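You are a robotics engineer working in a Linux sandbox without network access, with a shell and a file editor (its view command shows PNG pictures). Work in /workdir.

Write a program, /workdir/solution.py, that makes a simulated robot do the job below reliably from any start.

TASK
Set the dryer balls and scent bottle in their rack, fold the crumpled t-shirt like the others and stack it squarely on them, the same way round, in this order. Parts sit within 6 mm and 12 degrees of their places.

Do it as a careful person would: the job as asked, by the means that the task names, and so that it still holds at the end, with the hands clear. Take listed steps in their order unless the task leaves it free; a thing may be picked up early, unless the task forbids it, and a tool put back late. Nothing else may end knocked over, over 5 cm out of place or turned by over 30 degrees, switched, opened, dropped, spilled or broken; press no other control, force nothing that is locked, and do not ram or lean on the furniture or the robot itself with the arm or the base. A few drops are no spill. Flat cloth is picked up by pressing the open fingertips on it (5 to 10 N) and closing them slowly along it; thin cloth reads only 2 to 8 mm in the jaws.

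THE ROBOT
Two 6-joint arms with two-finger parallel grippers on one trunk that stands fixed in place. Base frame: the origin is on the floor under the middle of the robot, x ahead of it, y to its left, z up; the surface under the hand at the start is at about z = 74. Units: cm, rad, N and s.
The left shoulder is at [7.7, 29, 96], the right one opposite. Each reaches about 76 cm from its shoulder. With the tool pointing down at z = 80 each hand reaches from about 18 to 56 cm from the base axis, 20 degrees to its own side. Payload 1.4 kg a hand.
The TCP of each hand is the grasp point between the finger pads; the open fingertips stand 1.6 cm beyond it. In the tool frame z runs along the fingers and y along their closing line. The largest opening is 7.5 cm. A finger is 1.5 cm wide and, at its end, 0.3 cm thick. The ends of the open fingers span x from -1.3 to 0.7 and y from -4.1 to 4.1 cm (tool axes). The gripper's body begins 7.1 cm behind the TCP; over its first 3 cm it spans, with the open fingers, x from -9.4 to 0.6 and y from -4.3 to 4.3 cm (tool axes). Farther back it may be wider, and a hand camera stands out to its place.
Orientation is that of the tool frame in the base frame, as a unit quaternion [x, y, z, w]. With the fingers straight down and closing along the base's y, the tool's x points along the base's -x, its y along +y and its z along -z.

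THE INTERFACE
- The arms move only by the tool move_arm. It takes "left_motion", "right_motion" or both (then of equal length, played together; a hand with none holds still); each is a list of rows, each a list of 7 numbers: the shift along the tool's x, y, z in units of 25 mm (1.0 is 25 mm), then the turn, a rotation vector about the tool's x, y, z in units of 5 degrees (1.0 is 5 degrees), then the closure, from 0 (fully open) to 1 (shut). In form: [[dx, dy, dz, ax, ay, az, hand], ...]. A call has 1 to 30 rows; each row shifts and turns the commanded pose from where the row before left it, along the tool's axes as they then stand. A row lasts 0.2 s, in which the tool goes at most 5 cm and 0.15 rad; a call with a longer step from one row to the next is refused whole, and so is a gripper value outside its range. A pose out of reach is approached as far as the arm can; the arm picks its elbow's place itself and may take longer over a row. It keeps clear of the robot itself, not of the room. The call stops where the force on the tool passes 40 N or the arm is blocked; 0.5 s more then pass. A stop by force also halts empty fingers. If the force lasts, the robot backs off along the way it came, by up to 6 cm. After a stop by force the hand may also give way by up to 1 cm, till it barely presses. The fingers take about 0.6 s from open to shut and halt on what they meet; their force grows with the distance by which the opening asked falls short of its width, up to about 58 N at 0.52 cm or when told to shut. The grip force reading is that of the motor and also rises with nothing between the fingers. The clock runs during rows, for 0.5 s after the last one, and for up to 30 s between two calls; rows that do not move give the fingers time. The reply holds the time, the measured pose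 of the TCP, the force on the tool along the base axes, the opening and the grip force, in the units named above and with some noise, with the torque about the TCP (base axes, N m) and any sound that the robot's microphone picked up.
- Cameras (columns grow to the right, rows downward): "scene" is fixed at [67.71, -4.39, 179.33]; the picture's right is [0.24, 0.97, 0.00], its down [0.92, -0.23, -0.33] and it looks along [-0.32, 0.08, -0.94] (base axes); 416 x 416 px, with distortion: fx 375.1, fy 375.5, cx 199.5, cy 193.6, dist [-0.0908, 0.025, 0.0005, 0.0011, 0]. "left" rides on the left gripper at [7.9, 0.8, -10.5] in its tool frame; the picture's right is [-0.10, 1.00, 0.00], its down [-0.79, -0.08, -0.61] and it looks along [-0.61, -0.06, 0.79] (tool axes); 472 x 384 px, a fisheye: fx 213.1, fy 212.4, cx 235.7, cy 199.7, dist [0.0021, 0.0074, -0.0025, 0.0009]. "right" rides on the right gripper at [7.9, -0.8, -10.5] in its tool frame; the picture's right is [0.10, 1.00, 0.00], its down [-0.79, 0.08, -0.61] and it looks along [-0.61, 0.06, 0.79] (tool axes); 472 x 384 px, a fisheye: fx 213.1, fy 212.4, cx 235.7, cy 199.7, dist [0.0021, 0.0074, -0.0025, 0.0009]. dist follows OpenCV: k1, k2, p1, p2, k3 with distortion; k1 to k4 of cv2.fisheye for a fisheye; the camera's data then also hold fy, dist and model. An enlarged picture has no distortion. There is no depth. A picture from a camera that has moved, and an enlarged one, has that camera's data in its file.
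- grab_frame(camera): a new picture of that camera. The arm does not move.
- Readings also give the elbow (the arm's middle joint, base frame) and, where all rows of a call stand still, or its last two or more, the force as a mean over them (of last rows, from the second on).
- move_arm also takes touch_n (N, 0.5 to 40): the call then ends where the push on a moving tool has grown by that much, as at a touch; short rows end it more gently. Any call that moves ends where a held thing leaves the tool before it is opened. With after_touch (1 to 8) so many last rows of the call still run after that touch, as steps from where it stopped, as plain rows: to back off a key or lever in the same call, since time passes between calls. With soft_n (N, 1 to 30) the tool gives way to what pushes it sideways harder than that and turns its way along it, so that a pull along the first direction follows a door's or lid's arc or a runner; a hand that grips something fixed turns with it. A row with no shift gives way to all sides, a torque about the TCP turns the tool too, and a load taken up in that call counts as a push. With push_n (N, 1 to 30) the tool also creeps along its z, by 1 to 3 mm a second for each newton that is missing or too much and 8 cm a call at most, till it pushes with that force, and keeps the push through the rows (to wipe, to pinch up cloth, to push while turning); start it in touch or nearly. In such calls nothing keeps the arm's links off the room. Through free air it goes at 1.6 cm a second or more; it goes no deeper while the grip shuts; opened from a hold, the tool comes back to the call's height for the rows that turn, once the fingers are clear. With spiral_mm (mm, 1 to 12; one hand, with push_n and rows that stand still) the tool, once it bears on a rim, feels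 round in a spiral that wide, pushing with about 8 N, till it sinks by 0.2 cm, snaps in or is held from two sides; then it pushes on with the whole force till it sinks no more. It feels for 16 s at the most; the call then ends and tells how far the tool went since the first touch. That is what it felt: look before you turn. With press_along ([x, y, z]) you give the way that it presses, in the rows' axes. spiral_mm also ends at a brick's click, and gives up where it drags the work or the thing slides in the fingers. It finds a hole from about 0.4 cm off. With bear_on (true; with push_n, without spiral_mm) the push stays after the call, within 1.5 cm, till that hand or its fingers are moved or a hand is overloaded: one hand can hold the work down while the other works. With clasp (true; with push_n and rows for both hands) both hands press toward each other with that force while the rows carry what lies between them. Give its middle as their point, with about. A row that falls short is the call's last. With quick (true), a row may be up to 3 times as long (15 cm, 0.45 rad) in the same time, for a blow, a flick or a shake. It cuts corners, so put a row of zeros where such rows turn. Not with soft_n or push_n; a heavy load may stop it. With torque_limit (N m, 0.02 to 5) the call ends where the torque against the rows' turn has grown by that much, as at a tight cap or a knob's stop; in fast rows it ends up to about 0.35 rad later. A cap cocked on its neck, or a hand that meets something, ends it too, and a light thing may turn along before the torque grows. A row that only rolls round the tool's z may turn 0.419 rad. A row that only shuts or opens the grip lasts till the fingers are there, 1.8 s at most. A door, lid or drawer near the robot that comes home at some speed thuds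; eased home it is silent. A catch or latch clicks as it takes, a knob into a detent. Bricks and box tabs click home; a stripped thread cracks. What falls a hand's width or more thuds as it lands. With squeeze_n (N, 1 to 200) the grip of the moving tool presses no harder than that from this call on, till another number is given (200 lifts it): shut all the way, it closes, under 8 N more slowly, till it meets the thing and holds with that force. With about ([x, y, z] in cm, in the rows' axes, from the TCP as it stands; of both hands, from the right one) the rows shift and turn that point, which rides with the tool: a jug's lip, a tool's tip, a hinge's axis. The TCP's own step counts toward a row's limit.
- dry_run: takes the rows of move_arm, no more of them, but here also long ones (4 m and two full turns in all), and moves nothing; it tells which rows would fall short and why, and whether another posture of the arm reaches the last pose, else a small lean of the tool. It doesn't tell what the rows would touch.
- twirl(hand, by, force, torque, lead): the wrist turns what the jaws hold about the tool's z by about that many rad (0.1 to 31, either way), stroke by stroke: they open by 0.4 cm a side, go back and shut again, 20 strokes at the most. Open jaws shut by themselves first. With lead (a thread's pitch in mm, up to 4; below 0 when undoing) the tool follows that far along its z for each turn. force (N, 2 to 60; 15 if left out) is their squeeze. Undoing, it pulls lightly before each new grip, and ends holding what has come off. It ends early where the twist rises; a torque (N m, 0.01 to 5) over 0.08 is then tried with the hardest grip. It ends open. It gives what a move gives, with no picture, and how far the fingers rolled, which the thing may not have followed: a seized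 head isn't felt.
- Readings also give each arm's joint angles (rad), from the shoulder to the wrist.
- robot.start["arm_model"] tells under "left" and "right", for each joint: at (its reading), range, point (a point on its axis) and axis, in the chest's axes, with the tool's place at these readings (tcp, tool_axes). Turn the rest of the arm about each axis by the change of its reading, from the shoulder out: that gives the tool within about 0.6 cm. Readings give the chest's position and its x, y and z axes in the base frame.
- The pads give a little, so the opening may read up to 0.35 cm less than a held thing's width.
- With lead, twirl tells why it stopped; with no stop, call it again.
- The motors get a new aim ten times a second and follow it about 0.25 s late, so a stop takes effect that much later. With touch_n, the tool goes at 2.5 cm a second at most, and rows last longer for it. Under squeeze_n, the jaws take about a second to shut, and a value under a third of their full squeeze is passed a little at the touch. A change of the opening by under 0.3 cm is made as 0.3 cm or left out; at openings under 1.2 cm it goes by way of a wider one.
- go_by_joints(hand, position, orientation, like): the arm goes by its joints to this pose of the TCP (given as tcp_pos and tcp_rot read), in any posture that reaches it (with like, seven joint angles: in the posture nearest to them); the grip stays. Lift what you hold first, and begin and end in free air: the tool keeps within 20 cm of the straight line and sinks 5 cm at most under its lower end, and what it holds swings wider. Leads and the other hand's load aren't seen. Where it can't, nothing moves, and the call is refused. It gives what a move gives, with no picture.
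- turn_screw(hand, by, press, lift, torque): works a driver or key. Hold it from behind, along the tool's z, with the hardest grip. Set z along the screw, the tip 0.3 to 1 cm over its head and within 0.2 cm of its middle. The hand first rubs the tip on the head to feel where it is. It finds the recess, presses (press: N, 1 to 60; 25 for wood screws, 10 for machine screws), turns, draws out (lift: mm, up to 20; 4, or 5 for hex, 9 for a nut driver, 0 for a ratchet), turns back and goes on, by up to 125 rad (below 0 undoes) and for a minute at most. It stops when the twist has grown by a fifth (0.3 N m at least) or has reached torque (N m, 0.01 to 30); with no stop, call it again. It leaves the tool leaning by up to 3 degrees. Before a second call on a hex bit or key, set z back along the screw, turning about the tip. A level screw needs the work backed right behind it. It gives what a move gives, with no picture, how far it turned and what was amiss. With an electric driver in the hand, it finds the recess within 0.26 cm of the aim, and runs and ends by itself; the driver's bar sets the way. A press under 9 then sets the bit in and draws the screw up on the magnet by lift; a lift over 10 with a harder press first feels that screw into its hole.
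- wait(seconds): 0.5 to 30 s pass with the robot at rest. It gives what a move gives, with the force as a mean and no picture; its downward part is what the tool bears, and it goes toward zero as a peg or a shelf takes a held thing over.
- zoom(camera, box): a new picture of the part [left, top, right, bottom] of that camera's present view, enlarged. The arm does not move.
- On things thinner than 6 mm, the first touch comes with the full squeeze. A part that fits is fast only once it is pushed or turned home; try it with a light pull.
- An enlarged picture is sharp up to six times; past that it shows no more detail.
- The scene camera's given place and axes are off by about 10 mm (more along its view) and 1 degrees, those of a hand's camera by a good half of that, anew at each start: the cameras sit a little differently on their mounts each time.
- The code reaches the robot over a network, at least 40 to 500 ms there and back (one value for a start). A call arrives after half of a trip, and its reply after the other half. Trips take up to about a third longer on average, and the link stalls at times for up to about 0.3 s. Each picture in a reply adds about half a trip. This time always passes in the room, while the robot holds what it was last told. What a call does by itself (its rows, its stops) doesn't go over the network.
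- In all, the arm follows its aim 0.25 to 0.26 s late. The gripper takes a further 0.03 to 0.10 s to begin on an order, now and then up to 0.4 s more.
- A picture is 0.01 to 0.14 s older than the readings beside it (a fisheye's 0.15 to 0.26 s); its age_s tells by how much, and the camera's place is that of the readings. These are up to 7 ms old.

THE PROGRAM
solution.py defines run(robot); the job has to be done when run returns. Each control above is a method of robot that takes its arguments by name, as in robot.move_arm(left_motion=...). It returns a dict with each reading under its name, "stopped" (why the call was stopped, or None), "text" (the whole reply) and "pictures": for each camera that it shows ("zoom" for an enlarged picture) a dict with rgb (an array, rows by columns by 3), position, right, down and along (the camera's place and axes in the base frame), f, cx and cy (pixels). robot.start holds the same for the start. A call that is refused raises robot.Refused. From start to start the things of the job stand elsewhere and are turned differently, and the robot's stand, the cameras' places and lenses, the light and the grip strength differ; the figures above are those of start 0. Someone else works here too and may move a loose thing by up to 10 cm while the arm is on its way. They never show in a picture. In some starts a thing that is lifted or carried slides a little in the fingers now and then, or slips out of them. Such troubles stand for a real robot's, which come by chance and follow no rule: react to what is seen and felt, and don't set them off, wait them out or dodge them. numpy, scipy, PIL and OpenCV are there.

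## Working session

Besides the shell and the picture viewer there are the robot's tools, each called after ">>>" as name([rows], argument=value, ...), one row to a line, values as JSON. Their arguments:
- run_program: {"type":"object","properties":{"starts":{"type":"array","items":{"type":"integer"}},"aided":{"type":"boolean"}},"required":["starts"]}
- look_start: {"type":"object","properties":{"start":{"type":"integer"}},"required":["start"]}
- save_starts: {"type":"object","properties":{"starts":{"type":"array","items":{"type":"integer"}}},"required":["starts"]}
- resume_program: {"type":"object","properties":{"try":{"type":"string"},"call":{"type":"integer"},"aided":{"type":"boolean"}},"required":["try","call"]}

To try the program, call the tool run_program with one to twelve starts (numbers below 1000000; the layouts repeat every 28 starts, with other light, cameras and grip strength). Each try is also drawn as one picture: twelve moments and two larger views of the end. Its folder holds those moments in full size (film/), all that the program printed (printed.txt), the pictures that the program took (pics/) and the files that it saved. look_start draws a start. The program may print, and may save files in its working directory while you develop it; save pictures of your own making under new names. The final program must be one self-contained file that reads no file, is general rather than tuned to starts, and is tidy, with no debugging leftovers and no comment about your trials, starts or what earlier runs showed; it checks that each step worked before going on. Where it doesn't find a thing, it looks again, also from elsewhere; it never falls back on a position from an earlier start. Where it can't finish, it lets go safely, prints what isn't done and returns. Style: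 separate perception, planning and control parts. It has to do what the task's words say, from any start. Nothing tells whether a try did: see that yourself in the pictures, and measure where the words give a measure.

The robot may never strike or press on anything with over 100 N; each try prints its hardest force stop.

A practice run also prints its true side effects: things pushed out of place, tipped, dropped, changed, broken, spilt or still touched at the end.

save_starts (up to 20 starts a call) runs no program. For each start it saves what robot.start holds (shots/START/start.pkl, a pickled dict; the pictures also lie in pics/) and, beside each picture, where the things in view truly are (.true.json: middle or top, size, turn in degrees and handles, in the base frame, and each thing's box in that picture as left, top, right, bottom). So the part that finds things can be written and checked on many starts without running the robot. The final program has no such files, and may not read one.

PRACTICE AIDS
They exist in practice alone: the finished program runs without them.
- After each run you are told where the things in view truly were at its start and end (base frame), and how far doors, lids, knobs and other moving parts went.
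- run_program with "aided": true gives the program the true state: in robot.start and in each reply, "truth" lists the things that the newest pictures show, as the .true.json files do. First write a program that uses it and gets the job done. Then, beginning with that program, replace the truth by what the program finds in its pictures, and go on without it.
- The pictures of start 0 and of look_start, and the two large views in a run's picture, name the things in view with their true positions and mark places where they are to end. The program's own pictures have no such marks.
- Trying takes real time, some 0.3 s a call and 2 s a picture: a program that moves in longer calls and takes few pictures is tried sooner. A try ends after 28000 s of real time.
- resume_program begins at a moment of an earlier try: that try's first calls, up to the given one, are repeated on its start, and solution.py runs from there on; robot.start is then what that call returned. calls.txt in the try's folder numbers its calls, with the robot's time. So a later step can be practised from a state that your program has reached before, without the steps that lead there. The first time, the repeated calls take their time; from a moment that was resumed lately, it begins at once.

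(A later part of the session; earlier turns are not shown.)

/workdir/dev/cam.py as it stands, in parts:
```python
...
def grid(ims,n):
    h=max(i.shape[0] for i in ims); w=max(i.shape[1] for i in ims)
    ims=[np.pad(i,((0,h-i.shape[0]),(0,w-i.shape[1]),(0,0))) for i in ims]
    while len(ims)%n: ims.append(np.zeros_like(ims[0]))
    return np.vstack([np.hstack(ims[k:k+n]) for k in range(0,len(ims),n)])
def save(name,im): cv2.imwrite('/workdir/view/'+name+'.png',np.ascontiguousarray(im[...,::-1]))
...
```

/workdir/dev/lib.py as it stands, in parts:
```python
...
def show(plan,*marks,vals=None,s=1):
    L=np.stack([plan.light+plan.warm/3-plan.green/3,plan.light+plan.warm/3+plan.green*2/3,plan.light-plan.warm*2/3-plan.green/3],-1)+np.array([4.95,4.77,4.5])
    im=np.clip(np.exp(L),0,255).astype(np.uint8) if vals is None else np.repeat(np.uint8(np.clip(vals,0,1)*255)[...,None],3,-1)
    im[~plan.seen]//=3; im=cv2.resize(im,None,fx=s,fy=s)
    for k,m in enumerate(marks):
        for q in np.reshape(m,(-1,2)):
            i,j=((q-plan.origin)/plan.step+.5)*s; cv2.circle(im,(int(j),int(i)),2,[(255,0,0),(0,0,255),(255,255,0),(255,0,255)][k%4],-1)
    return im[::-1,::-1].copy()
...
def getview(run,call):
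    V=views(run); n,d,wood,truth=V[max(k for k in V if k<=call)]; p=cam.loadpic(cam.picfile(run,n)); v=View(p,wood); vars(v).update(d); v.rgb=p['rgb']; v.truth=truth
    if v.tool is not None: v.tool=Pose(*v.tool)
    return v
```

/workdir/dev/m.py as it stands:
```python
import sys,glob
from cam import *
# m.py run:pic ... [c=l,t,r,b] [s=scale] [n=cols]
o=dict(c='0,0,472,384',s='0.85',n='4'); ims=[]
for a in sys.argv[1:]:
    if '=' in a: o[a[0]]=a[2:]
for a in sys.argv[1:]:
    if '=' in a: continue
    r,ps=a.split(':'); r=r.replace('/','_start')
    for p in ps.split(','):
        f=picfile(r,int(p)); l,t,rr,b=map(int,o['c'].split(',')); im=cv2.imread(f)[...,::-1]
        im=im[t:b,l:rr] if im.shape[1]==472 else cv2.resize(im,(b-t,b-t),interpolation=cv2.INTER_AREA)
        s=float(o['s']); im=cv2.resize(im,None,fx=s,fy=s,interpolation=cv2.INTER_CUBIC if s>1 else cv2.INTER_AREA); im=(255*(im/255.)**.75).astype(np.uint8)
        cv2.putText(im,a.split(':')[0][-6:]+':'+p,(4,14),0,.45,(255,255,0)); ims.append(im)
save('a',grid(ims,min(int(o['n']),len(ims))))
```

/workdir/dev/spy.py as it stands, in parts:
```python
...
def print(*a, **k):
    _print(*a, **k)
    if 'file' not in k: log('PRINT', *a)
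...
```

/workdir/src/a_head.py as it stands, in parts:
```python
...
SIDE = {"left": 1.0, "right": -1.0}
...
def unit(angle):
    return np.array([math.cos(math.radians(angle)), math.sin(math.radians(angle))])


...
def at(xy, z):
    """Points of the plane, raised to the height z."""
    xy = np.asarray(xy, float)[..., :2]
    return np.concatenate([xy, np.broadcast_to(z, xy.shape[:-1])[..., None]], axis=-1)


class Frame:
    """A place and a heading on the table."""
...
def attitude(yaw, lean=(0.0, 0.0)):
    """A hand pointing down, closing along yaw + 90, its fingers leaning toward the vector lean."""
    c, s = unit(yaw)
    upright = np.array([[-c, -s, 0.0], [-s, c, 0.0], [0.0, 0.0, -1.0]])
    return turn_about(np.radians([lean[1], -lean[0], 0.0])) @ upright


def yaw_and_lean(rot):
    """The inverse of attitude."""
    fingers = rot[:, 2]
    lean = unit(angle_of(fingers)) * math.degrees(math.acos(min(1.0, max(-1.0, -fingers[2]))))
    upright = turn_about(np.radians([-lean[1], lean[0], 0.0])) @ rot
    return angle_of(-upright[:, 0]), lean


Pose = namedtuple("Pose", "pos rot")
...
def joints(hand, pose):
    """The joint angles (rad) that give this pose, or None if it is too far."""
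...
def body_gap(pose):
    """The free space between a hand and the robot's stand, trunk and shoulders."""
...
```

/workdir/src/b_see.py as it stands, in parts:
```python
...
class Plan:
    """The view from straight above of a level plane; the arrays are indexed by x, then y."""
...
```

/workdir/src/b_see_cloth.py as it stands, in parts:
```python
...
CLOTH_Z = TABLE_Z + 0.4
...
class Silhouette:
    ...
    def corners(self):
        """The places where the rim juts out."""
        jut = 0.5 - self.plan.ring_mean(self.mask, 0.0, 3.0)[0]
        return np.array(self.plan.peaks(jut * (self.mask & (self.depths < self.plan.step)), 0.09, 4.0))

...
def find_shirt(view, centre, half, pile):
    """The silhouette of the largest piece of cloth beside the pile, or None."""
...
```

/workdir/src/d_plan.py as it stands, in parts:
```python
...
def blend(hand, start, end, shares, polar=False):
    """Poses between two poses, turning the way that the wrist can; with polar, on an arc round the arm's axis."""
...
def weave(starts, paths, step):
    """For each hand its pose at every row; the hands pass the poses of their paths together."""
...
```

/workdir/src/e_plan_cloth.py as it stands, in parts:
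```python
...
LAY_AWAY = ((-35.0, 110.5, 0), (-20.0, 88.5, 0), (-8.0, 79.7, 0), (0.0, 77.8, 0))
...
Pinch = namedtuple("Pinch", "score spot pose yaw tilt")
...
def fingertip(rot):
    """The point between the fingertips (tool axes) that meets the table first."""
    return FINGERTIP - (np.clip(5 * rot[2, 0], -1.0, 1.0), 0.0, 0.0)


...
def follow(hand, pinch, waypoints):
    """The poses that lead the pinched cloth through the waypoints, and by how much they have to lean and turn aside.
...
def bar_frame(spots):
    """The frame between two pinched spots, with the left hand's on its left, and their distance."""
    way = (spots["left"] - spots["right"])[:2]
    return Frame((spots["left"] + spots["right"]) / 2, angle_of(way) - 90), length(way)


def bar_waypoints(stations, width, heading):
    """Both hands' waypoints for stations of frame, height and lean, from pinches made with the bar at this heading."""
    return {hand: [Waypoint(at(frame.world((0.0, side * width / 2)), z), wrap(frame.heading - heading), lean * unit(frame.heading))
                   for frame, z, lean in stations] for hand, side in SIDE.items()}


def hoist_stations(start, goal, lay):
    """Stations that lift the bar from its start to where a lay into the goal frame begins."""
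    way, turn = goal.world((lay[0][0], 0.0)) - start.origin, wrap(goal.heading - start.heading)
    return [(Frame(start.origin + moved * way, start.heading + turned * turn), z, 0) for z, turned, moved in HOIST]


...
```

View /workdir/runs/045_start14/film.png

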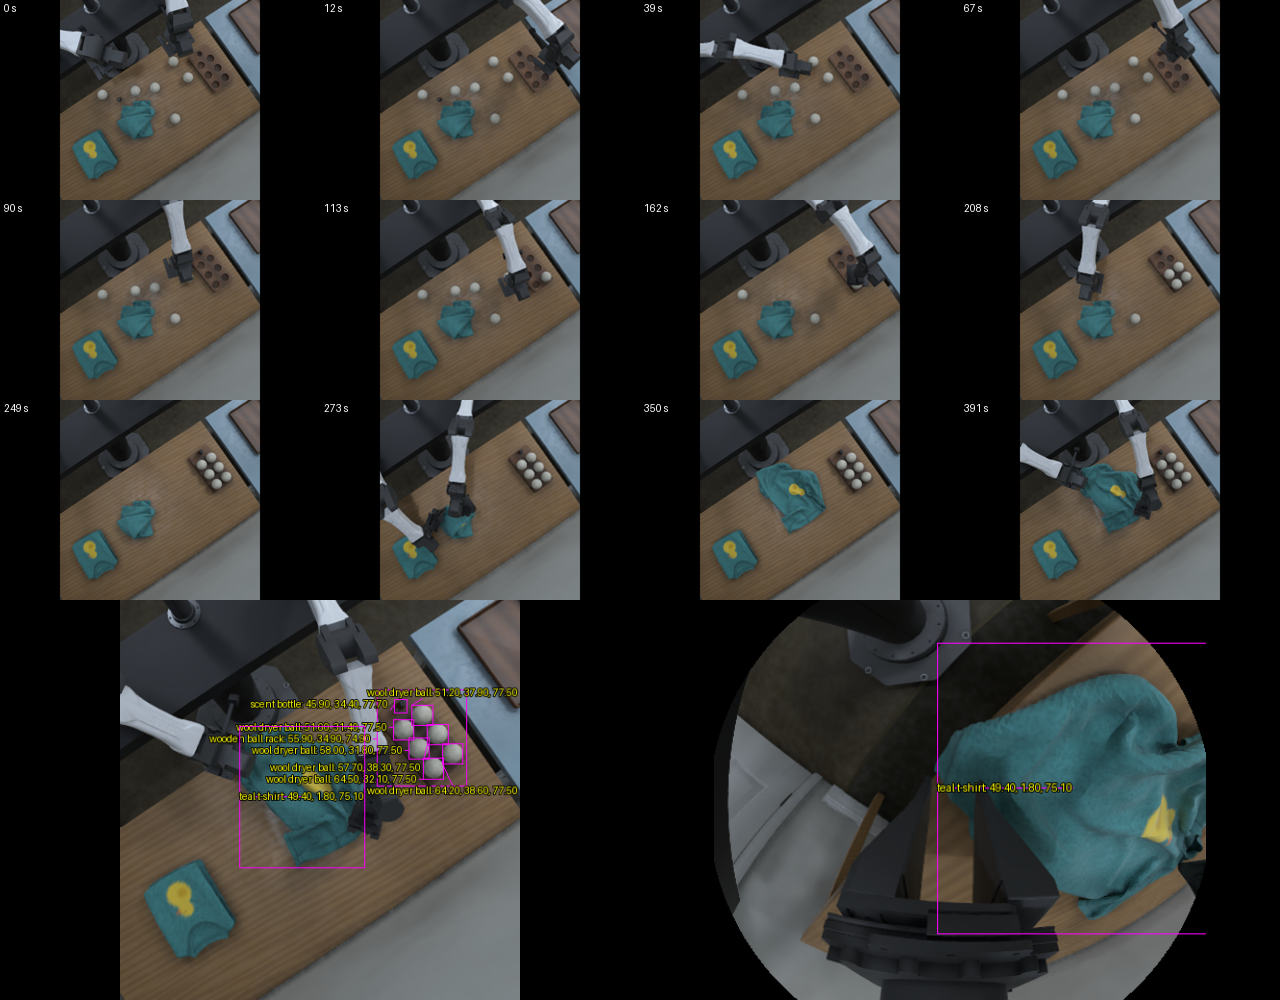

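```bash
cd /workdir && cat dev/x_base.py dev/x_arc.py dev/x_lay2.py | cut -c1-260; cd dev; python3 m.py '045/14:176,179,180,191,208,223' '045/0:151,154,155,205,217' n=4 s=0.8
```

```text
import numpy as np, cv2, time, pickle
from scipy.spatial.transform import Rotation
np.set_printoptions(precision=2,suppress=True,linewidth=200)
_log=open('log.txt','a')
T0=time.time()
def log(*a): print(*a,file=_log,flush=True)
SIGN = {'left': 1.0, 'right': -1.0}
LOW = np.array([-2.583, -1.536, 0.5, -1.536, 0.035, -2.059])
HIGH = np.array([3.019, 2.059, 3.054, 1.536, 3.107, 2.059])
def ik(side, p, R):
    s = SIGN[side]
    w = np.asarray(p, float) - R @ (4.4, 0, 16.63) - (6.0, 30.0 * s, 96.0)
    yaw = np.arctan2(w[1], w[0])
    out = np.array([np.cos(yaw), np.sin(yaw), 0.0]); nrm = np.array([-out[1], out[0], 0.0])
    z = R[:, 2]
    pitch = np.arctan2(z @ out, z[2]) % (2 * np.pi)
    r = np.hypot(w[0], w[1]) - 2.0 - 7.4 * np.sin(pitch); h = w[2] - 7.4 * np.cos(pitch)
    c = (r * r + h * h - 26.4 ** 2 - 25.225 ** 2) / (2 * 26.4 * 25.225)
    if abs(c) >= 1: return None
    bend = np.arccos(c)
    q2 = np.arctan2(r, h) - np.arctan2(25.225 * np.sin(bend), 26.4 + 25.225 * c)
    q3 = bend + 0.2402
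    y0 = nrm - (nrm @ z) * z
    roll = np.arctan2(y0 @ R[:, 0], y0 @ R[:, 1])
    return np.array([-s * yaw, q2, q3, pitch - q2 - q3, np.pi / 2 + s * np.arcsin(z @ nrm), -s * roll])
def ok(h,p,R):
    q=ik(h,p,R); return q is not None and (q>LOW+.06).all() and (q<HIGH-.06).all()
def bearing(h,p): return np.degrees(np.arctan2(p[1]-30*SIGN[h],p[0]-6))
def auto(h,p,yaw=None,up=0,least=0):
    b=bearing(h,p); yaw=b if yaw is None else yaw
    for lean in range(least,91,2):
        R=pose(yaw,lean,b)
        if ok(h,p,R) and ok(h,np.add(p,(0,0,up)),R): return R
    raise ValueError(('unreachable',h,p,yaw))
def project(p, P):
    P=np.asarray(P,float); d=P-np.asarray(p['position'])
    x=d@np.asarray(p['right']); y=d@np.asarray(p['down']); z=d@np.asarray(p['along'])
    m=p.get('model'); k=p.get('dist')
    if m=='fisheye':
        r=np.hypot(x,y); t=np.arctan2(r,z); t2=t*t
        td=t*(1+t2*(k[0]+t2*(k[1]+t2*(k[2]+t2*k[3])))); s=td/np.maximum(r,1e-9)
        a,b=x*s,y*s
    else:
        a,b=x/z,y/z
        if k is not None:
            r2=a*a+b*b; g=1+r2*(k[0]+r2*(k[1]+r2*k[4]))
            a,b=a*g+2*k[2]*a*b+k[3]*(r2+2*a*a), b*g+k[2]*(r2+2*b*b)+2*k[3]*a*b
    return np.stack([p['f']*a+p['cx'], p.get('fy',p['f'])*b+p['cy']],-1)
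def pose(yaw=0., lean=0., toward=0.):
    yaw,lean,toward=np.radians([yaw,lean,toward])
    R = Rotation.from_rotvec([0, 0, yaw]).as_matrix() @ np.diag([-1., 1, -1])
    return Rotation.from_rotvec(lean * np.array([np.sin(toward), -np.cos(toward), 0])).as_matrix() @ R
class Rig:
    def __init__(s,robot):
        s.robot=robot; s.r=robot.start if 'left_tcp_pos' in robot.start else robot.wait(seconds=.5); s.cmd={}; s.grip={}
        for h in ('left','right'):
            s.cmd[h]=s.read(h); s.grip[h]=0. if s.r[h+'_opening']>7.2 else (1. if s.r[h+'_grasp_force']>3 else 1-s.r[h+'_opening']/7.5)
        s.scene=robot.start['pictures'].get('scene') or robot.grab_frame(camera='scene')['pictures']['scene']
    def read(s,h): return np.array(s.r[h+'_tcp_pos']),Rotation.from_quat(s.r[h+'_tcp_rot']).as_matrix()
    def move(s,left=None,right=None,step=3.,tag='',turn=.14,**o):
        # each: list of (p,R,grip[,n rows])
        W={h:w for h,w in (('left',left),('right',right)) if w}
        cur={h:(*s.cmd[h],s.grip[h]) for h in W}; rows={h:[] for h in W}
        for k in range(max(len(w) for w in W.values())):
            tg={}; n=1
            for h,w in W.items():
                t=w[k] if k<len(w) else (None,None,None)
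                tg[h]=[c if v is None else v for c,v in zip(cur[h],t[:3])]; tg[h][0]=np.array(tg[h][0],float)
                n=max(n,int(np.ceil(np.linalg.norm(tg[h][0]-cur[h][0])/step)),int(np.ceil(Rotation.from_matrix(cur[h][1].T@tg[h][1]).magnitude()/turn)),t[3] if len(t)>3 else 1)
            for h in W:
                p,R,g=cur[h]; rv=Rotation.from_matrix(R.T@tg[h][1]).as_rotvec()/n; d=(tg[h][0]-p)/n
                for i in range(n):
                    rows[h].append([float(v) for v in (*(R.T@d/2.5),*(rv/np.radians(5)),round(min(1,max(0,g+(tg[h][2]-g)*(i+1)/n)),4))]); R=R@Rotation.from_rotvec(rv).as_matrix()
                cur[h]=tuple(tg[h])
        N=len(next(iter(rows.values())))
        for a in range(0,N,30):
            s.r=s.robot.move_arm(**{h+'_motion':rows[h][a:a+30] for h in W},**o)
            notes={k:v for k,v in s.r.items() if isinstance(v,str) and k!='text' and 'allow' not in k}
            if s.r['stopped'] or any('reach' in k for k in notes): break
        for h in W:
            s.cmd[h]=cur[h][:2]; s.grip[h]=cur[h][2]
            p,R=s.read(h)
            log(tag,'t',s.r['time_s'],h,'at',p,'err',p-s.cmd[h][0],np.degrees(Rotation.from_matrix(R@s.cmd[h][1].T).as_rotvec()),'F',s.r[h+'_ft_force'],'open',s.r[h+'_opening'],s.r[h+'_grasp_force'],str(list(notes.values())[-1:])[:90] if notes else '')
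            if notes or 'push_n' in o: s.cmd[h]=(p,R)
        return s.r
    def zoom(s,P,half):
        u,v=project(s.scene,P); h=half*s.scene['f']/np.linalg.norm(np.array(P)-s.scene['position'])
        h=min(h,207); u=np.clip(u,h,415-h); v=np.clip(v,h,415-h)
        r=s.robot.zoom(camera='scene',box=[int(u-h),int(v-h),int(u+h),int(v+h)]); s.r['truth']=r.get('truth',[]); return r['pictures']['zoom']
    def things(s,name): return [t for t in s.r['truth'] if name in t['name']]
    def shirt(s,tag='',P=(48,-12,75),half=38):
        s.zoom(P,half)
        for t in s.things('shirt'):
            if 'lies_open' in t or 'folded' not in t['name']: log('SHIRT',tag,'wall %.0f'%(time.time()-T0),{k:v for k,v in t.items() if k not in('name','box')})
    def goto(s,h,p,R=None,grip=None,**o):
        R=auto(h,p) if R is None else R
        return s.move(**{h:[(p,R,grip)]},**o)
    def settle(s,h,p,n=1):
        for i in range(n):
            e=np.array(p)-s.read(h)[0]
            s.move(**{h:[(s.cmd[h][0]+e,None,None,1)]},tag='settle')
    def park(s,*hs):
        s.move(**{h:[(lambda p:(p,fit(h,p,s.cmd[h][1]),None))(s.cmd[h][0]*(1,1,0)+(0,0,max(88,s.cmd[h][0][2]))),((22,SIGN[h]*45,95),pose(SIGN[h]*30),None)] for h in hs},step=4.5)
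    def pinch(s,P,opening=4.,press=1.3,rows=3,**o):
        # P: {hand:(xy,R)}
        g0=1-opening/7.5
        tip=lambda xy,R,z:np.array([*xy,z])-R@(-.3-np.clip(R[2,0]*5,-1,1),0,1.6)
        s.move(**{h:[(tip(xy,R,83),R,g0),(tip(xy,R,78),R,g0)] for h,(xy,R) in P.items()},step=4.5)
        s.move(**{h:[(tip(xy,R,74-press),R,g0)] for h,(xy,R) in P.items()},step=1.2,tag='down')
        s.move(**{h:[(None,None,1,1)] for h in P},tag='shut',squeeze_n=40)
    def both(s,*P,step=4,**k):
        W=[[((x,y+sg*w/2,z),auto(h,(x,y+sg*w/2,z),**k),1) for h,sg in SIGN.items()] for x,y,w,z in P]
        s.move(left=[w[0] for w in W],right=[w[1] for w in W],step=step)
    def top(s,h,xy,yaw=None,up=6): return xy,auto(h,(*xy,75),yaw,up=up)
    def duo(s,*P,step=4,w=23,**k):
        # (x,y,z,theta): centre and direction of the right->left hand line
        W=[]
        for x,y,z,th in P:
            d=np.array([np.cos(np.radians(th)),np.sin(np.radians(th)),0])*w/2
            W.append([(np.array([x,y,z])+sg*d,auto(h,np.array([x,y,z])+sg*d,**k),1) for h,sg in SIGN.items()])
        s.move(left=[w[0] for w in W],right=[w[1] for w in W],step=step)
def lpose(yaw,lx,ly): return pose(yaw,np.hypot(lx,ly),np.degrees(np.arctan2(ly,lx)))
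def fit(h,p,R,up=0,off=(0,0,0)):
    b=np.radians(bearing(h,p))
    for a in range(0,112,2):
        S=Rotation.from_rotvec(np.radians(a)*np.array([np.sin(b),-np.cos(b),0])).as_matrix()@R
        q=np.array(p)-S@off
        if ok(h,q,S) and ok(h,np.add(q,(0,0,up)),S): return S
    raise ValueError(('unreachable',h,p))
def tip(h,p,R,grip=None,up=0):
    S=fit(h,p,R,up,(-.3,0,1.6)); return (np.array(p,float)-S@(-.3,0,1.6),S,grip)
def observer(h,eye,at):
    # hand pose that puts its camera at eye looking at 'at'
    s=SIGN[h]; eye=np.array(eye,float); d=np.array(at)-eye; d/=np.linalg.norm(d)
    ca=np.array([-.61,-.06*s,.79]); ca/=np.linalg.norm(ca); best=None
    R0=Rotation.align_vectors([d],[ca])[0].as_matrix()
    for a in range(0,360,10):
        R=Rotation.from_rotvec(d*np.radians(a)).as_matrix()@R0; p=eye-R@(7.9,.8*s,-10.5)
        if ok(h,p,R) and p[2]>80:
            q=ik(h,p,R); c=abs(q[5])+abs(q[4]-1.57)
            if best is None or c<best[0]: best=(c,p,R)
    return best[1],best[2]
def teal_points(g,P,half,off=(.7,-2.)):
    p=g.zoom(P,half); p=dict(p); p['position']=np.array(p['position'])+(*off,0)
    X,Y=np.meshgrid(np.arange(P[0]-half,P[0]+half,.2),np.arange(P[1]-half,P[1]+half,.2),indexing='ij')
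    uv=project(p,np.stack([X,Y,np.full_like(X,74.4)],-1)).astype(np.float32)
    im=cv2.remap(p['rgb'],uv[...,0],uv[...,1],cv2.INTER_LINEAR).astype(float)
    m=cv2.morphologyEx((im[...,1]>1.25*im[...,0]+5).astype(np.uint8),cv2.MORPH_OPEN,np.ones((3,3)))
    n,L,S,C=cv2.connectedComponentsWithStats(m); m=L==1+np.argmax(S[1:,4])
    return np.stack([X[m],Y[m]],-1)
def arc(g,A,B,Y,lift=4.5,zend=1.2,opening=3.5,press=.8,lean=None,rel=.65):
    lean=lean or {h:(0,0) for h in A}
    g.pinch({h:(A[h],fit(h,(*A[h],74-press),pose(Y[h]),10,(-.3,0,1.6))) for h in A},opening=opening,press=press)
    W={}
    for h in A:
        a,b=np.array(A[h]),np.array(B[h]); L=np.linalg.norm(b-a); W[h]=[]
        for t in (.2,.4,.6,.8,1):
            p=np.array([*(a+(b-a)*(1-np.cos(np.pi*t))/2),74.6+min(lift,L*.42)*np.sin(np.pi*t)+t*zend])
            W[h].append(tip(h,p,lpose(Y[h],lean[h][0]*t,lean[h][1]*t),1))
    g.move(**W,step=2.,tag='fold')
    g.move(**{h:[(None,None,rel,1)] for h in A})
    g.move(**{h:[(g.cmd[h][0]-g.cmd[h][1][:,2]*3+(0,0,4),None,None)] for h in A})
def run(robot):
    g=Rig(robot)
    A={'left':(59.9,14.1),'right':(42,.7)}; Y={'left':0,'right':69}
    g.pinch({h:(A[h],fit(h,(*A[h],76),pose(Y[h]),7)) for h in A},opening=3.5,press=.8)
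    w=np.linalg.norm(np.subtract(A['left'],A['right']))+.3
    def duo(*P,step=4):
        W={h:[] for h in A}
        for x,y,z,th,lean in P:
            for h,s in SIGN.items():
                p=np.array([x+s*w/2*np.cos(np.radians(th)),y+s*w/2*np.sin(np.radians(th)),z])
                W[h].append(tip(h,p,lpose(Y[h]+(th-37)*.85,lean,0),1))
        g.move(**W,step=step)
    duo((51,6,85,45,0),(52,3,95,65,0),(53,0,105,80,0),(55,-3,113,90,0),(58,-3,117,90,0),(65,-3,117,90,0),(71,-3,116,90,0))
    robot.grab_frame(camera='left'); g.shirt('hang',(66,-3,100),25)
    duo((71,-3,112,90,0),(62,-3,100,90,0),(52,-3,90,90,20),(40,-3,80,90,25),(31.5,-3,75.5,90,25),step=3)
    robot.grab_frame(camera='left'); robot.grab_frame(camera='right')
    g.move(left=[(None,None,.6,1)],right=[(None,None,.6,1)])
    g.move(**{h:[(g.cmd[h][0]+(-3,0,5),None,None)] for h in A})
    g.park('left','right')
    g.shirt('free',(50,-2,75),28)
```

View /workdir/view/a.png

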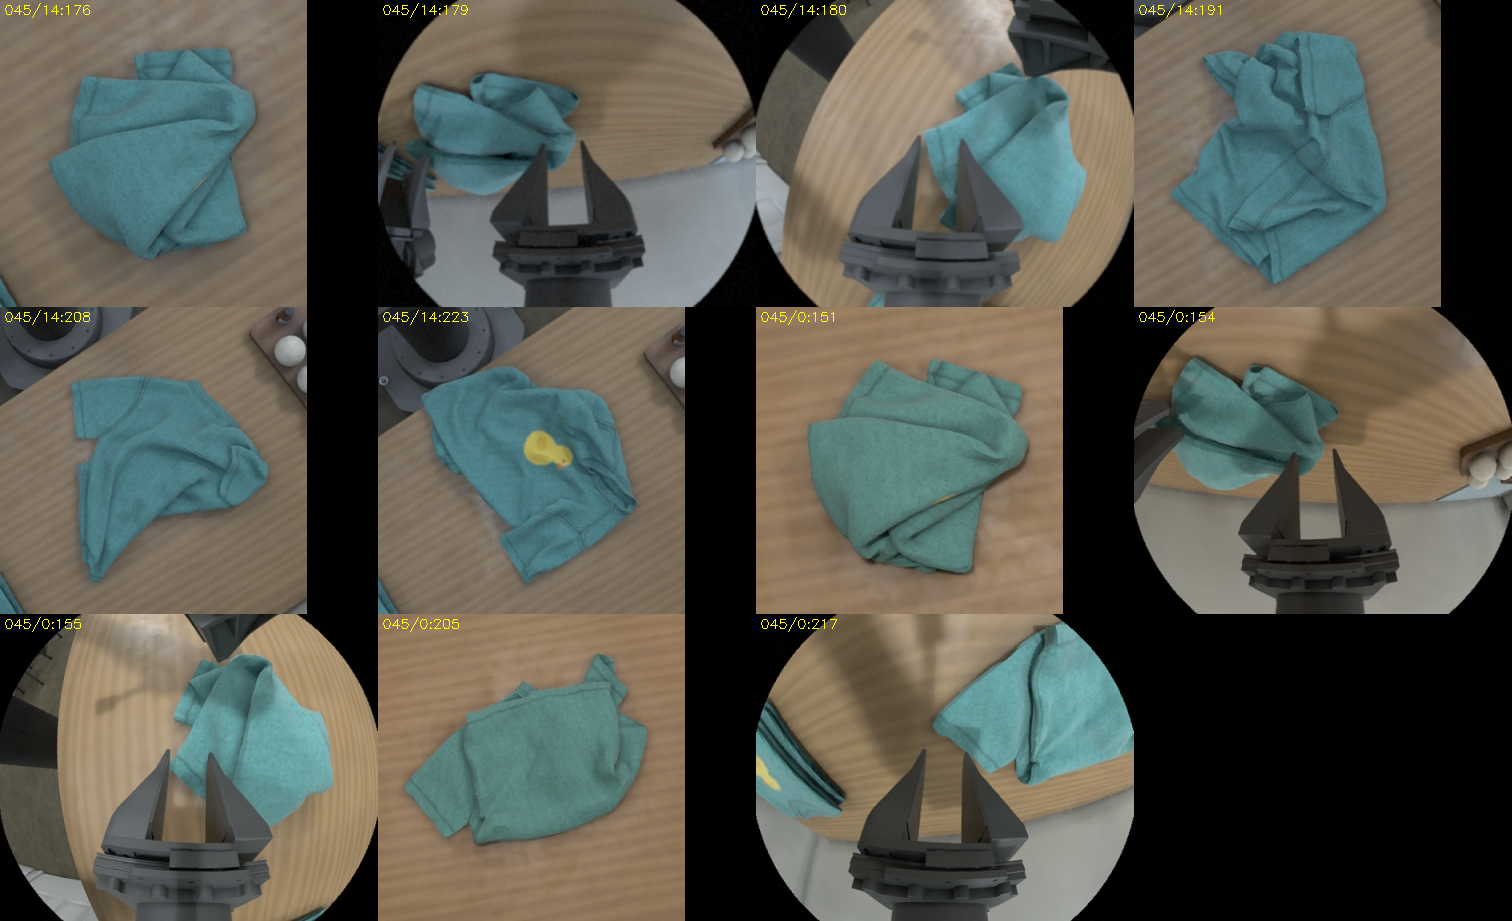

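```bash
cd /workdir && ls runs | tr '\n' ' '; ls runs/045_start14; for d in runs/0[0-2]*_start14; do echo "$d: $(head -c 200 $d/calls.txt | head -1) n=$(wc -l < $d/calls.txt) $(grep -c . $d/log.txt) $(grep SHIRT $d/log.txt | tail -1 | cut -c1-150)"; done
```

```text
003_start11 004_start0 005_start14 006_start14 007_start14 008_start14 009_start14 010_start14 011_start14 012_start14 013_start14 014_start14 015_start14 016_start14 017_start14 018_start14 019_start14 020_start14 021_start0 021_start11 021_start14 021_start8 022_start14 023_start14 024_start14 025_start14 026_start14 027_start14 028_start14 029_start14 030_start14 031_start14 032_start14 033_start14 034_start14 035_start1 035_start11 035_start14 035_start15 035_start18 035_start20 035_start27 035_start5 036_start0 036_start11 037_start1 037_start10 037_start11 037_start14 037_start20 037_start4 037_start5 037_start6 038_start1 038_start10 038_start11 038_start14 038_start20 038_start6 039_start11 039_start14 039_start20 039_start6 040_start14 041_start11 041_start14 041_start20 041_start4 042_start11 042_start14 042_start20 042_start4 043_start10 043_start11 043_start14 043_start21 043_start25 043_start4 044_start0 044_start11 044_start14 044_start18 044_start21 044_start27 044_start5 044_start6 045_start0 045_start14 calls.txt
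film
film.png
log.txt
marks.txt
pics
printed.txt
solution.py
views.pkl
runs/005_start14: 1 2.6 s move_arm n=80 79 
runs/006_start14: 1 2.6 s move_arm n=97 12 SHIRT d wall 168 {'centre': [49.6, -2.0, 94.7], 'corners': [[44.2, -10.7, 79.0], [57.1, -9.4, 78.6], [50.0, 8.1, 85.0], [43.4, 5.5, 79.5]], 'top_z': 1
runs/007_start14: 1 2.6 s move_arm n=103 5 SHIRT laid wall 79 {'centre': [49.1, -3.9, 76.1], 'corners': [[42.1, -19.4, 74.3], [58.6, -16.1, 74.6], [50.9, 16.7, 78.6], [45.5, 15.4, 77.9]], 'top_
runs/008_start14: 1 2.6 s move_arm n=116 14 SHIRT free wall 166 {'centre': [40.3, -5.1, 74.7], 'corners': [[31.3, -22.6, 76.1], [55.2, -23.7, 74.4], [59.7, 6.8, 75.1], [31.6, 21.2, 75.4]], 'top_
runs/009_start14: 1 2.6 s move_arm n=129 16 SHIRT free wall 271 {'centre': [39.7, 2.1, 75.0], 'corners': [[35.2, -17.0, 76.0], [62.1, -6.5, 74.4], [50.0, 17.5, 75.6], [30.0, 13.0, 76.6]], 'top_z
runs/010_start14: 1 2.6 s move_arm n=129 16 SHIRT free wall 68 {'centre': [50.4, 0.1, 74.6], 'corners': [[31.3, -15.2, 76.0], [63.4, -19.5, 74.8], [63.5, 19.2, 75.2], [32.4, 16.1, 75.2]], 'top_z
runs/011_start14: 1 2.6 s move_arm n=129 20 SHIRT free wall 77 {'centre': [46.0, -0.6, 75.0], 'corners': [[31.3, -15.1, 74.4], [56.9, -20.1, 74.8], [54.6, 14.9, 75.2], [31.1, 14.4, 74.7]], 'top_
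runs/012_start14: 1 2.6 s move_arm n=127 18 SHIRT free wall 58 {'centre': [51.5, 0.2, 74.9], 'corners': [[33.5, -15.9, 74.4], [65.0, -17.0, 74.9], [64.6, 15.5, 74.2], [33.3, 14.9, 75.4]], 'top_z
runs/013_start14: 1 2.6 s move_arm n=100 34 SHIRT free wall 75 {'centre': [47.2, -2.9, 74.6], 'corners': [[30.3, -17.6, 75.1], [69.0, -10.4, 75.2], [62.4, 11.5, 74.2], [30.7, 18.0, 74.7]], 'top_
runs/014_start14: 1 2.6 s move_arm n=106 6 
runs/015_start14: 1 2.6 s move_arm n=146 30 SHIRT f2 wall 108 {'centre': [50.5, 1.8, 74.8], 'corners': [[32.6, -8.3, 74.5], [67.6, -10.5, 74.9], [62.8, 19.1, 75.2], [31.7, 14.6, 75.3]], 'top_z':
runs/016_start14: 1 2.6 s move_arm n=157 20 SHIRT f3 wall 108 {'centre': [50.8, 0.3, 75.0], 'corners': [[67.6, -10.5, 74.9], [66.1, 10.3, 75.2], [34.9, 14.7, 74.3], [32.6, -7.9, 74.6]], 'top_z':
runs/017_start14: 1 2.6 s move_arm n=174 24 SHIRT f3 wall 100 {'centre': [50.6, 0.2, 75.0], 'corners': [[32.6, -7.7, 74.6], [67.6, -10.5, 74.9], [66.1, 10.3, 75.3], [30.9, 8.3, 74.8]], 'top_z': 
runs/018_start14: 1 0.1 s dry_run n=36 37 
runs/019_start14: 1 2.6 s move_arm n=185 15 SHIRT f3 wall 91 {'centre': [60.1, 0.9, 75.7], 'corners': [[67.4, -10.6, 74.6], [67.0, 10.6, 75.5], [53.0, 11.3, 74.7], [52.0, -8.3, 75.8]], 'top_z': 
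runs/020_start14: 1 2.6 s move_arm n=201 7 SHIRT hang wall 91 {'centre': [56.0, -4.0, 85.8], 'corners': [[54.9, -12.9, 84.9], [67.1, -4.4, 79.8], [58.7, 4.0, 80.1], [47.8, -7.6, 76.1]], 'top_z'
runs/021_start14: 1 2.5 s move_arm n=13 12 
runs/022_start14: 1 2.6 s move_arm n=205 16 SHIRT end wall 30 {'centre': [60.0, 0.9, 75.7], 'corners': [[67.4, -10.6, 74.6], [67.0, 10.6, 75.5], [53.0, 11.3, 74.7], [51.7, -8.0, 75.0]], 'top_z':
runs/023_start14: 1 2.6 s move_arm n=202 12 SHIRT end wall 99 {'centre': [56.9, -42.0, 79.2], 'corners': [[63.7, -53.7, 78.7], [66.1, -34.0, 79.6], [48.8, -32.6, 78.0], [48.3, -50.9, 79.9]], 'to
runs/024_start14: 1 2.6 s move_arm n=203 18 SHIRT end wall 105 {'centre': [56.0, -41.8, 79.3], 'corners': [[48.5, -51.4, 79.6], [69.1, -46.8, 78.3], [64.3, -32.0, 80.4], [46.7, -33.2, 78.6]], 't
runs/025_start14: 1 2.6 s move_arm n=88 15 SHIRT free wall 158 {'centre': [60.4, -5.8, 74.8], 'corners': [[40.6, -14.4, 74.2], [76.8, -21.5, 74.6], [71.8, 15.4, 76.5], [43.9, 7.3, 74.2]], 'top_
runs/026_start14: 1 2.6 s move_arm n=94 6 
runs/027_start14: 1 2.6 s move_arm n=102 18 SHIRT free wall 77 {'centre': [48.3, -2.1, 74.5], 'corners': [[35.7, -20.9, 74.4], [70.8, -16.5, 75.5], [70.4, 13.8, 75.3], [35.1, 16.3, 74.5]], 'top_
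runs/028_start14: 1 2.6 s move_arm n=127 31 SHIRT r wall 186 {'centre': [49.1, -0.9, 74.8], 'corners': [[30.1, -9.6, 75.5], [71.6, -9.5, 74.4], [70.7, 9.1, 74.7], [30.4, 7.5, 74.8]], 'top_z': 78
runs/029_start14: 1 2.6 s move_arm n=141 18 SHIRT half wall 241 {'centre': [53.6, -1.1, 75.5], 'corners': [[43.8, -11.4, 75.9], [61.4, -9.7, 77.5], [61.6, 7.8, 76.0], [44.4, 10.2, 76.4]], 'top_z
```

```bash
cd /workdir && for r in 025 026 027; do echo "=== $r"; sed -n '/^def run/,$p' runs/${r}_start14/solution.py | cut -c1-240; done; grep -E "shut|SHIRT" runs/025_start14/log.txt | cut -c1-420; cd dev; ls ../runs/025_start14/pics ../runs/027_start14/pics | tr '\n' ' '
```

```text
=== 025
def run(robot):
    g=Rig(robot)
    g.pinch({'left':g.top('left',(52.3,-4.3),-20),'right':g.top('right',(47.5,-16.7),0)},opening=3.)
    g.both((52,-8,14,85),(48,-4,24,105),(40,-2,33,117),(34,-2,35,117))
    g.both((35,-2,34,112),(50,-2,34,90),(62,-2,34,81),(70,-2,34,79))
    g.move(left=[(None,None,.6,1)],right=[(None,None,.6,1)])
    g.park('left','right')
    g.shirt('free',(52,-2,75),28)
=== 026
def run(robot):
    g=Rig(robot)
    A={'left':(59.9,14.1),'right':(42,.7)}; Y={'left':0,'right':69}
    g.pinch({h:(A[h],fit(h,(*A[h],76),pose(Y[h]),7)) for h in A},opening=3.5,press=.8)
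    robot.grab_frame(camera='left'); robot.grab_frame(camera='right')
    w=np.linalg.norm(np.subtract(A['left'],A['right']))+.3
    def duo(*P,step=4):
        W={h:[] for h in A}
        for x,y,z,th,lean in P:
            for h,s in SIGN.items():
                p=np.array([x+s*w/2*np.cos(np.radians(th)),y+s*w/2*np.sin(np.radians(th)),z])
                W[h].append(tip(h,p,lpose(Y[h]+(th-37)*.85,lean,0),1))
        g.move(**W,step=step)
    duo((51,6,85,45,0),(52,3,95,65,0),(53,0,105,80,0),(55,-3,113,90,0),(58,-3,117,90,0),(65,-3,117,90,0),(71,-3,116,90,0))
    robot.grab_frame(camera='left'); g.shirt('hang',(66,-3,100),25)
    duo((71,-3,112,90,0),(62,-3,100,90,0),(52,-3,90,90,20),(40,-3,80,90,25),(31.5,-3,75.5,90,25),step=3)
    robot.grab_frame(camera='left'); robot.grab_frame(camera='right')
    g.move(left=[(None,None,.6,1)],right=[(None,None,.6,1)])
    g.move(**{h:[(g.cmd[h][0]+(-3,0,5),None,None)] for h in A})
    g.park('left','right')
    g.shirt('free',(50,-2,75),28)
=== 027
def run(robot):
    g=Rig(robot)
    A={'left':(59.9,14.1),'right':(42,.7)}; Y={'left':0,'right':69}
    g.pinch({h:(A[h],fit(h,(*A[h],76),pose(Y[h]),7)) for h in A},opening=3.5,press=.8)
    w=np.linalg.norm(np.subtract(A['left'],A['right']))+.3
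    def duo(*P,step=4):
        W={h:[] for h in A}
        for x,y,z,th,lean in P:
            for h,s in SIGN.items():
                p=np.array([x+s*w/2*np.cos(np.radians(th)),y+s*w/2*np.sin(np.radians(th)),z])
                W[h].append(tip(h,p,lpose(Y[h]+(th-37)*.85,lean,0),1))
        g.move(**W,step=step)
    duo((51,6,85,45,0),(52,3,95,65,0),(53,0,105,80,0),(55,-3,113,90,0),(58,-3,117,90,0),(65,-3,117,90,0),(71,-3,116,90,0))
    robot.grab_frame(camera='left'); g.shirt('hang',(66,-3,100),25)
    duo((71,-3,112,90,0),(62,-3,100,90,0),(52,-3,90,90,20),(40,-3,80,90,25),(31.5,-3,75.5,90,25),step=3)
    robot.grab_frame(camera='left'); robot.grab_frame(camera='right')
    g.move(left=[(None,None,.6,1)],right=[(None,None,.6,1)])
    g.move(**{h:[(g.cmd[h][0]+(-3,0,5),None,None)] for h in A})
    g.park('left','right')
    g.shirt('free',(50,-2,75),28)
shut t 170.4 left at [52.3  -4.79 76.63] err [ 0.78 -0.97  2.59] [-2.58 -1.7  -0.  ] F [-5.1, 2.8, 3.7] open 0.23 37.1 
shut t 170.4 right at [ 47.47 -16.3   75.91] err [0.27 0.4  1.61] [ 1.6  -0.69  0.11] F [-1.4, -0.1, 4.2] open 0.31 37.6 
SHIRT free wall 158 {'centre': [60.4, -5.8, 74.8], 'corners': [[40.6, -14.4, 74.2], [76.8, -21.5, 74.6], [71.8, 15.4, 76.5], [43.9, 7.3, 74.2]], 'top_z': 78.3, 'own_corners': [[67.7, -19.1, 74.9], [66.9, -30.7, 74.2], [41.9, -12.6, 74.1], [70.6, 15.2, 76.8]], 'lies_open': 0.72, 'neck': [48.8, 9.5, 74.2]}
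../runs/025_start14/pics: 102_scene.json 102_scene.png 112_zoom.json 112_zoom.png  ../runs/027_start14/pics: 115_zoom.json 115_zoom.png 116_scene.json 116_scene.png 122_left.json 122_left.png 123_zoom.json 123_zoom.png 125_left.json 125_left.png 126_right.json 126_right.png 131_zoom.json 131_zoom.png 
```

```bash
cd /workdir/dev && cat > t21.py <<'EOF'
from lib import *
ims=[]
for run,call in (('045/14',176),('045/0',151)):
    v=getview(run,call); t=[t for t in v.truth if 'lies_open' in t][0]
    c=np.array(t['centre'][:2]); plan=Plan(v,c,15,CLOTH_Z,.1)
    sh=find_shirt(v,c,20,Frame((0,-100),0))
    print(run,v.position,'corners',sh.corners()-c,'own',np.array(t['own_corners'])[:,:2]-c)
    ims.append(show(plan,np.array(t['own_corners'])[:,:2],sh.corners(),np.array(t['neck'][:2]),s=2))
a=cam.grid(ims,2)
import subprocess; subprocess.run("python3 m.py '045/14:179,180' '045/0:154' c=20,40,400,300 s=1.3 n=3",shell=True)
b=cv2.imread('/workdir/view/a.png')[...,::-1]
W=max(a.shape[1],b.shape[1]); cam.save('a',np.vstack([np.pad(x,((0,0),(0,W-x.shape[1]),(0,0))) for x in (a,b)]))
EOF
python3 t21.py
```

```text
045/14 [ 57.84  -3.46 182.95] corners [[ 10.75   1.75]
 [ -6.   -10.75]
 [-11.25  -2.5 ]
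 [ -5.5   10.5 ]
 [ -9.75   3.75]
 [  0.    10.  ]
 [  7.5   -7.75]] own [[-5.1 -2.4]
 [ 0.4  0.6]
 [ 3.2 -6.2]
 [-4.4 11.5]]
045/0 [ 69.75  -4.79 183.66] corners [[ 10.     3.25]
 [ -7.25  -9.25]
 [ -6.25  11.75]
 [-11.75  -2.  ]
 [-10.5    4.5 ]
 [ -0.25  11.25]] own [[-5.1 -2.4]
 [ 0.4  0.6]
 [ 3.2 -6.2]
 [-4.4 11.5]]
```

View /workdir/view/a.png

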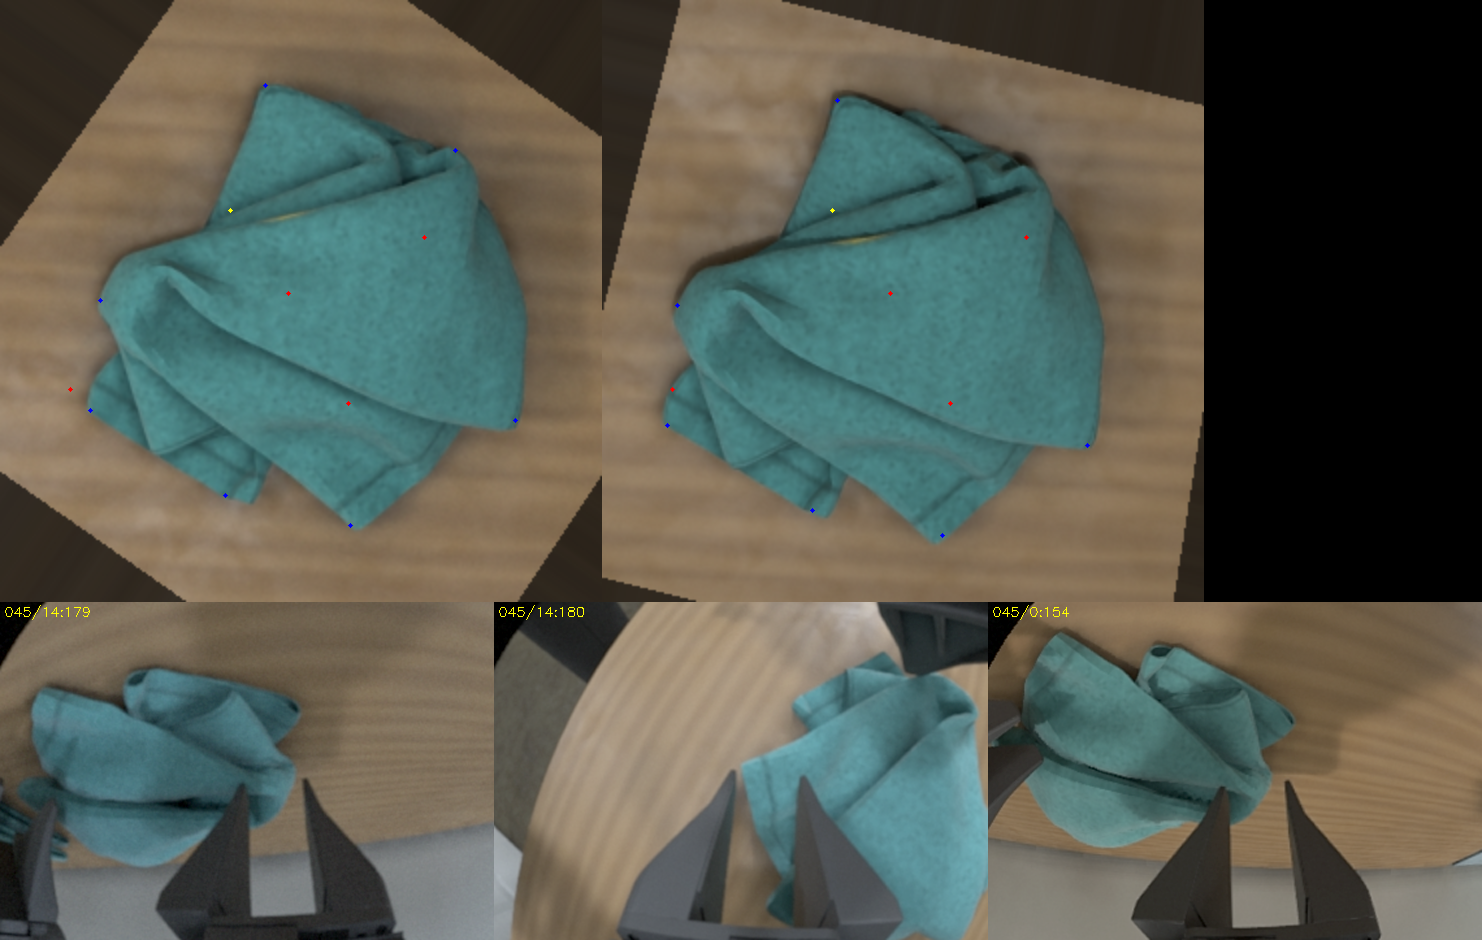

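```bash
cd /workdir/dev && sed -n 155,160p ../runs/045_start0/calls.txt | cut -c1-200; cat > t22.py <<'EOF'
from lib import *
import re
line=[l for l in open('/workdir/runs/045_start0/marks.txt') if l.startswith('spread')][2]
Table=Table if 'Table' in globals() else None
st=eval(line.split(' ',2)[2]); print(st['place']['table'])
P={'left':((47.4,-3.8),12,24),'right':((41.8,-15.2),-37,-31)}
pin={}
for h,(s,yaw,tilt) in P.items():
    rot=attitude(yaw,tilt*unit(yaw)); s=at(s,74.); pin[h]=Pinch(0,s,Pose(s-rot@fingertip(rot),rot),yaw,tilt)
start,width=bar_frame({h:p.spot for h,p in pin.items()}); goal=Frame((62.5,-10.5),5)
W=bar_waypoints(hoist_stations(start,goal,LAY_AWAY),width,start.heading)
for h in SIDE:
    path=follow(h,pin[h],W[h])[0]
    for a,b in zip([pin[h].pose]+path,path):
        print(h,b.pos,np.round(yaw_and_lean(b.rot)[0]),yaw_and_lean(b.rot)[1],np.array(joints(h,b)),end=' ')
        try: print(len(weave({h:a},{h:[b]},4)[h]))
        except Trouble as t:
            print(t); print(np.array([[*yaw_and_lean(p.rot)[1],*joints(h,p),body_gap(p)] for p in blend(h,a,b,np.linspace(0,1,11))]))
EOF
python3 t22.py
```

```text
155 227.2 s grab_frame
156 228.4 s move_arm
157 229.6 s move_arm
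158 230.5 s move_arm
159 236.1 s move_arm
160 237.2 s move_arm
Table(near=23.75, far=84.25, right=-63.5, left=46.5)
left [46.99 -3.38 85.65] 15.0 [ 9.22 -7.68] [0.61 1.08 0.68 1.17 1.55 0.88] 4
left [43.77 -3.36 95.62] 26.0 [ 8.89 -8.06] [0.64 0.93 0.56 1.44 1.55 1.1 ] 4
left [ 39.82  -3.55 105.53] 37.0 [ 13.99 -14.29] [0.68 0.63 0.73 1.43 1.53 1.33] 4
left [ 36.37  -3.88 114.34] 43.0 [ 20.99 -24.15] [0.72 0.4  0.81 1.38 1.5  1.49] 4
left [ 33.8   -4.39 117.26] 43.0 [ 22.19 -28.35] [0.76 0.32 0.84 1.36 1.48 1.54] 2
left [ 27.18  -6.03 117.27] 43.0 [ 15.77 -27.85] [0.9  0.26 0.88 1.44 1.49 1.68] 3
right [ 40.53 -14.74  85.6 ] -34.0 [0. 0.] [0.32 0.58 1.57 0.99 1.57 0.92] 5
right [ 39.52 -15.81  95.6 ] -23.0 [0. 0.] [0.32 0.49 1.31 1.34 1.57 0.72] 4
right [ 37.81 -16.9  105.34] -12.0 [11.19  4.34] [0.32 0.28 1.2  1.45 1.56 0.53] 4
right [ 35.65 -17.74 113.87] -6.0 [26.07 10.22] [0.32 0.06 1.13 1.46 1.55 0.43] 4
right [ 33.01 -18.4  116.62] -6.0 [33.36 13.52] [ 0.32 -0.11  1.23  1.4   1.53  0.44] 2
right [ 26.32 -20.57 116.54] 18.0 [32.75 14.94] [ 0.41 -0.32  1.37  1.47  1.56  0.09] no smooth way for the arm
[[33.36 13.52  0.32 -0.11  1.23  1.4   1.53  0.44  3.75]
 [33.3  13.66  0.33 -0.13  1.25  1.4   1.53  0.4   3.09]
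 [33.24 13.81  0.33 -0.15  1.26  1.41  1.54  0.36  2.44]
 [33.18 13.95  0.34 -0.18  1.28  1.41  1.54  0.33  1.8 ]
 [33.12 14.09  0.35 -0.2   1.29  1.42  1.54  0.29  1.17]
 [69.61 30.48  0.3  -0.85  2.12  0.55  1.47  0.28  0.84]
 [33.   14.38  0.36 -0.24  1.32  1.43  1.54  0.22  0.85]
 [32.94 14.52  0.37 -0.26  1.33  1.44  1.55  0.19  1.42]
 [32.87 14.66  0.38 -0.28  1.34  1.45  1.55  0.16  1.99]
 [32.81 14.8   0.39 -0.3   1.35  1.46  1.55  0.13  2.07]
 [32.75 14.94  0.41 -0.32  1.37  1.47  1.56  0.09  1.36]]
```

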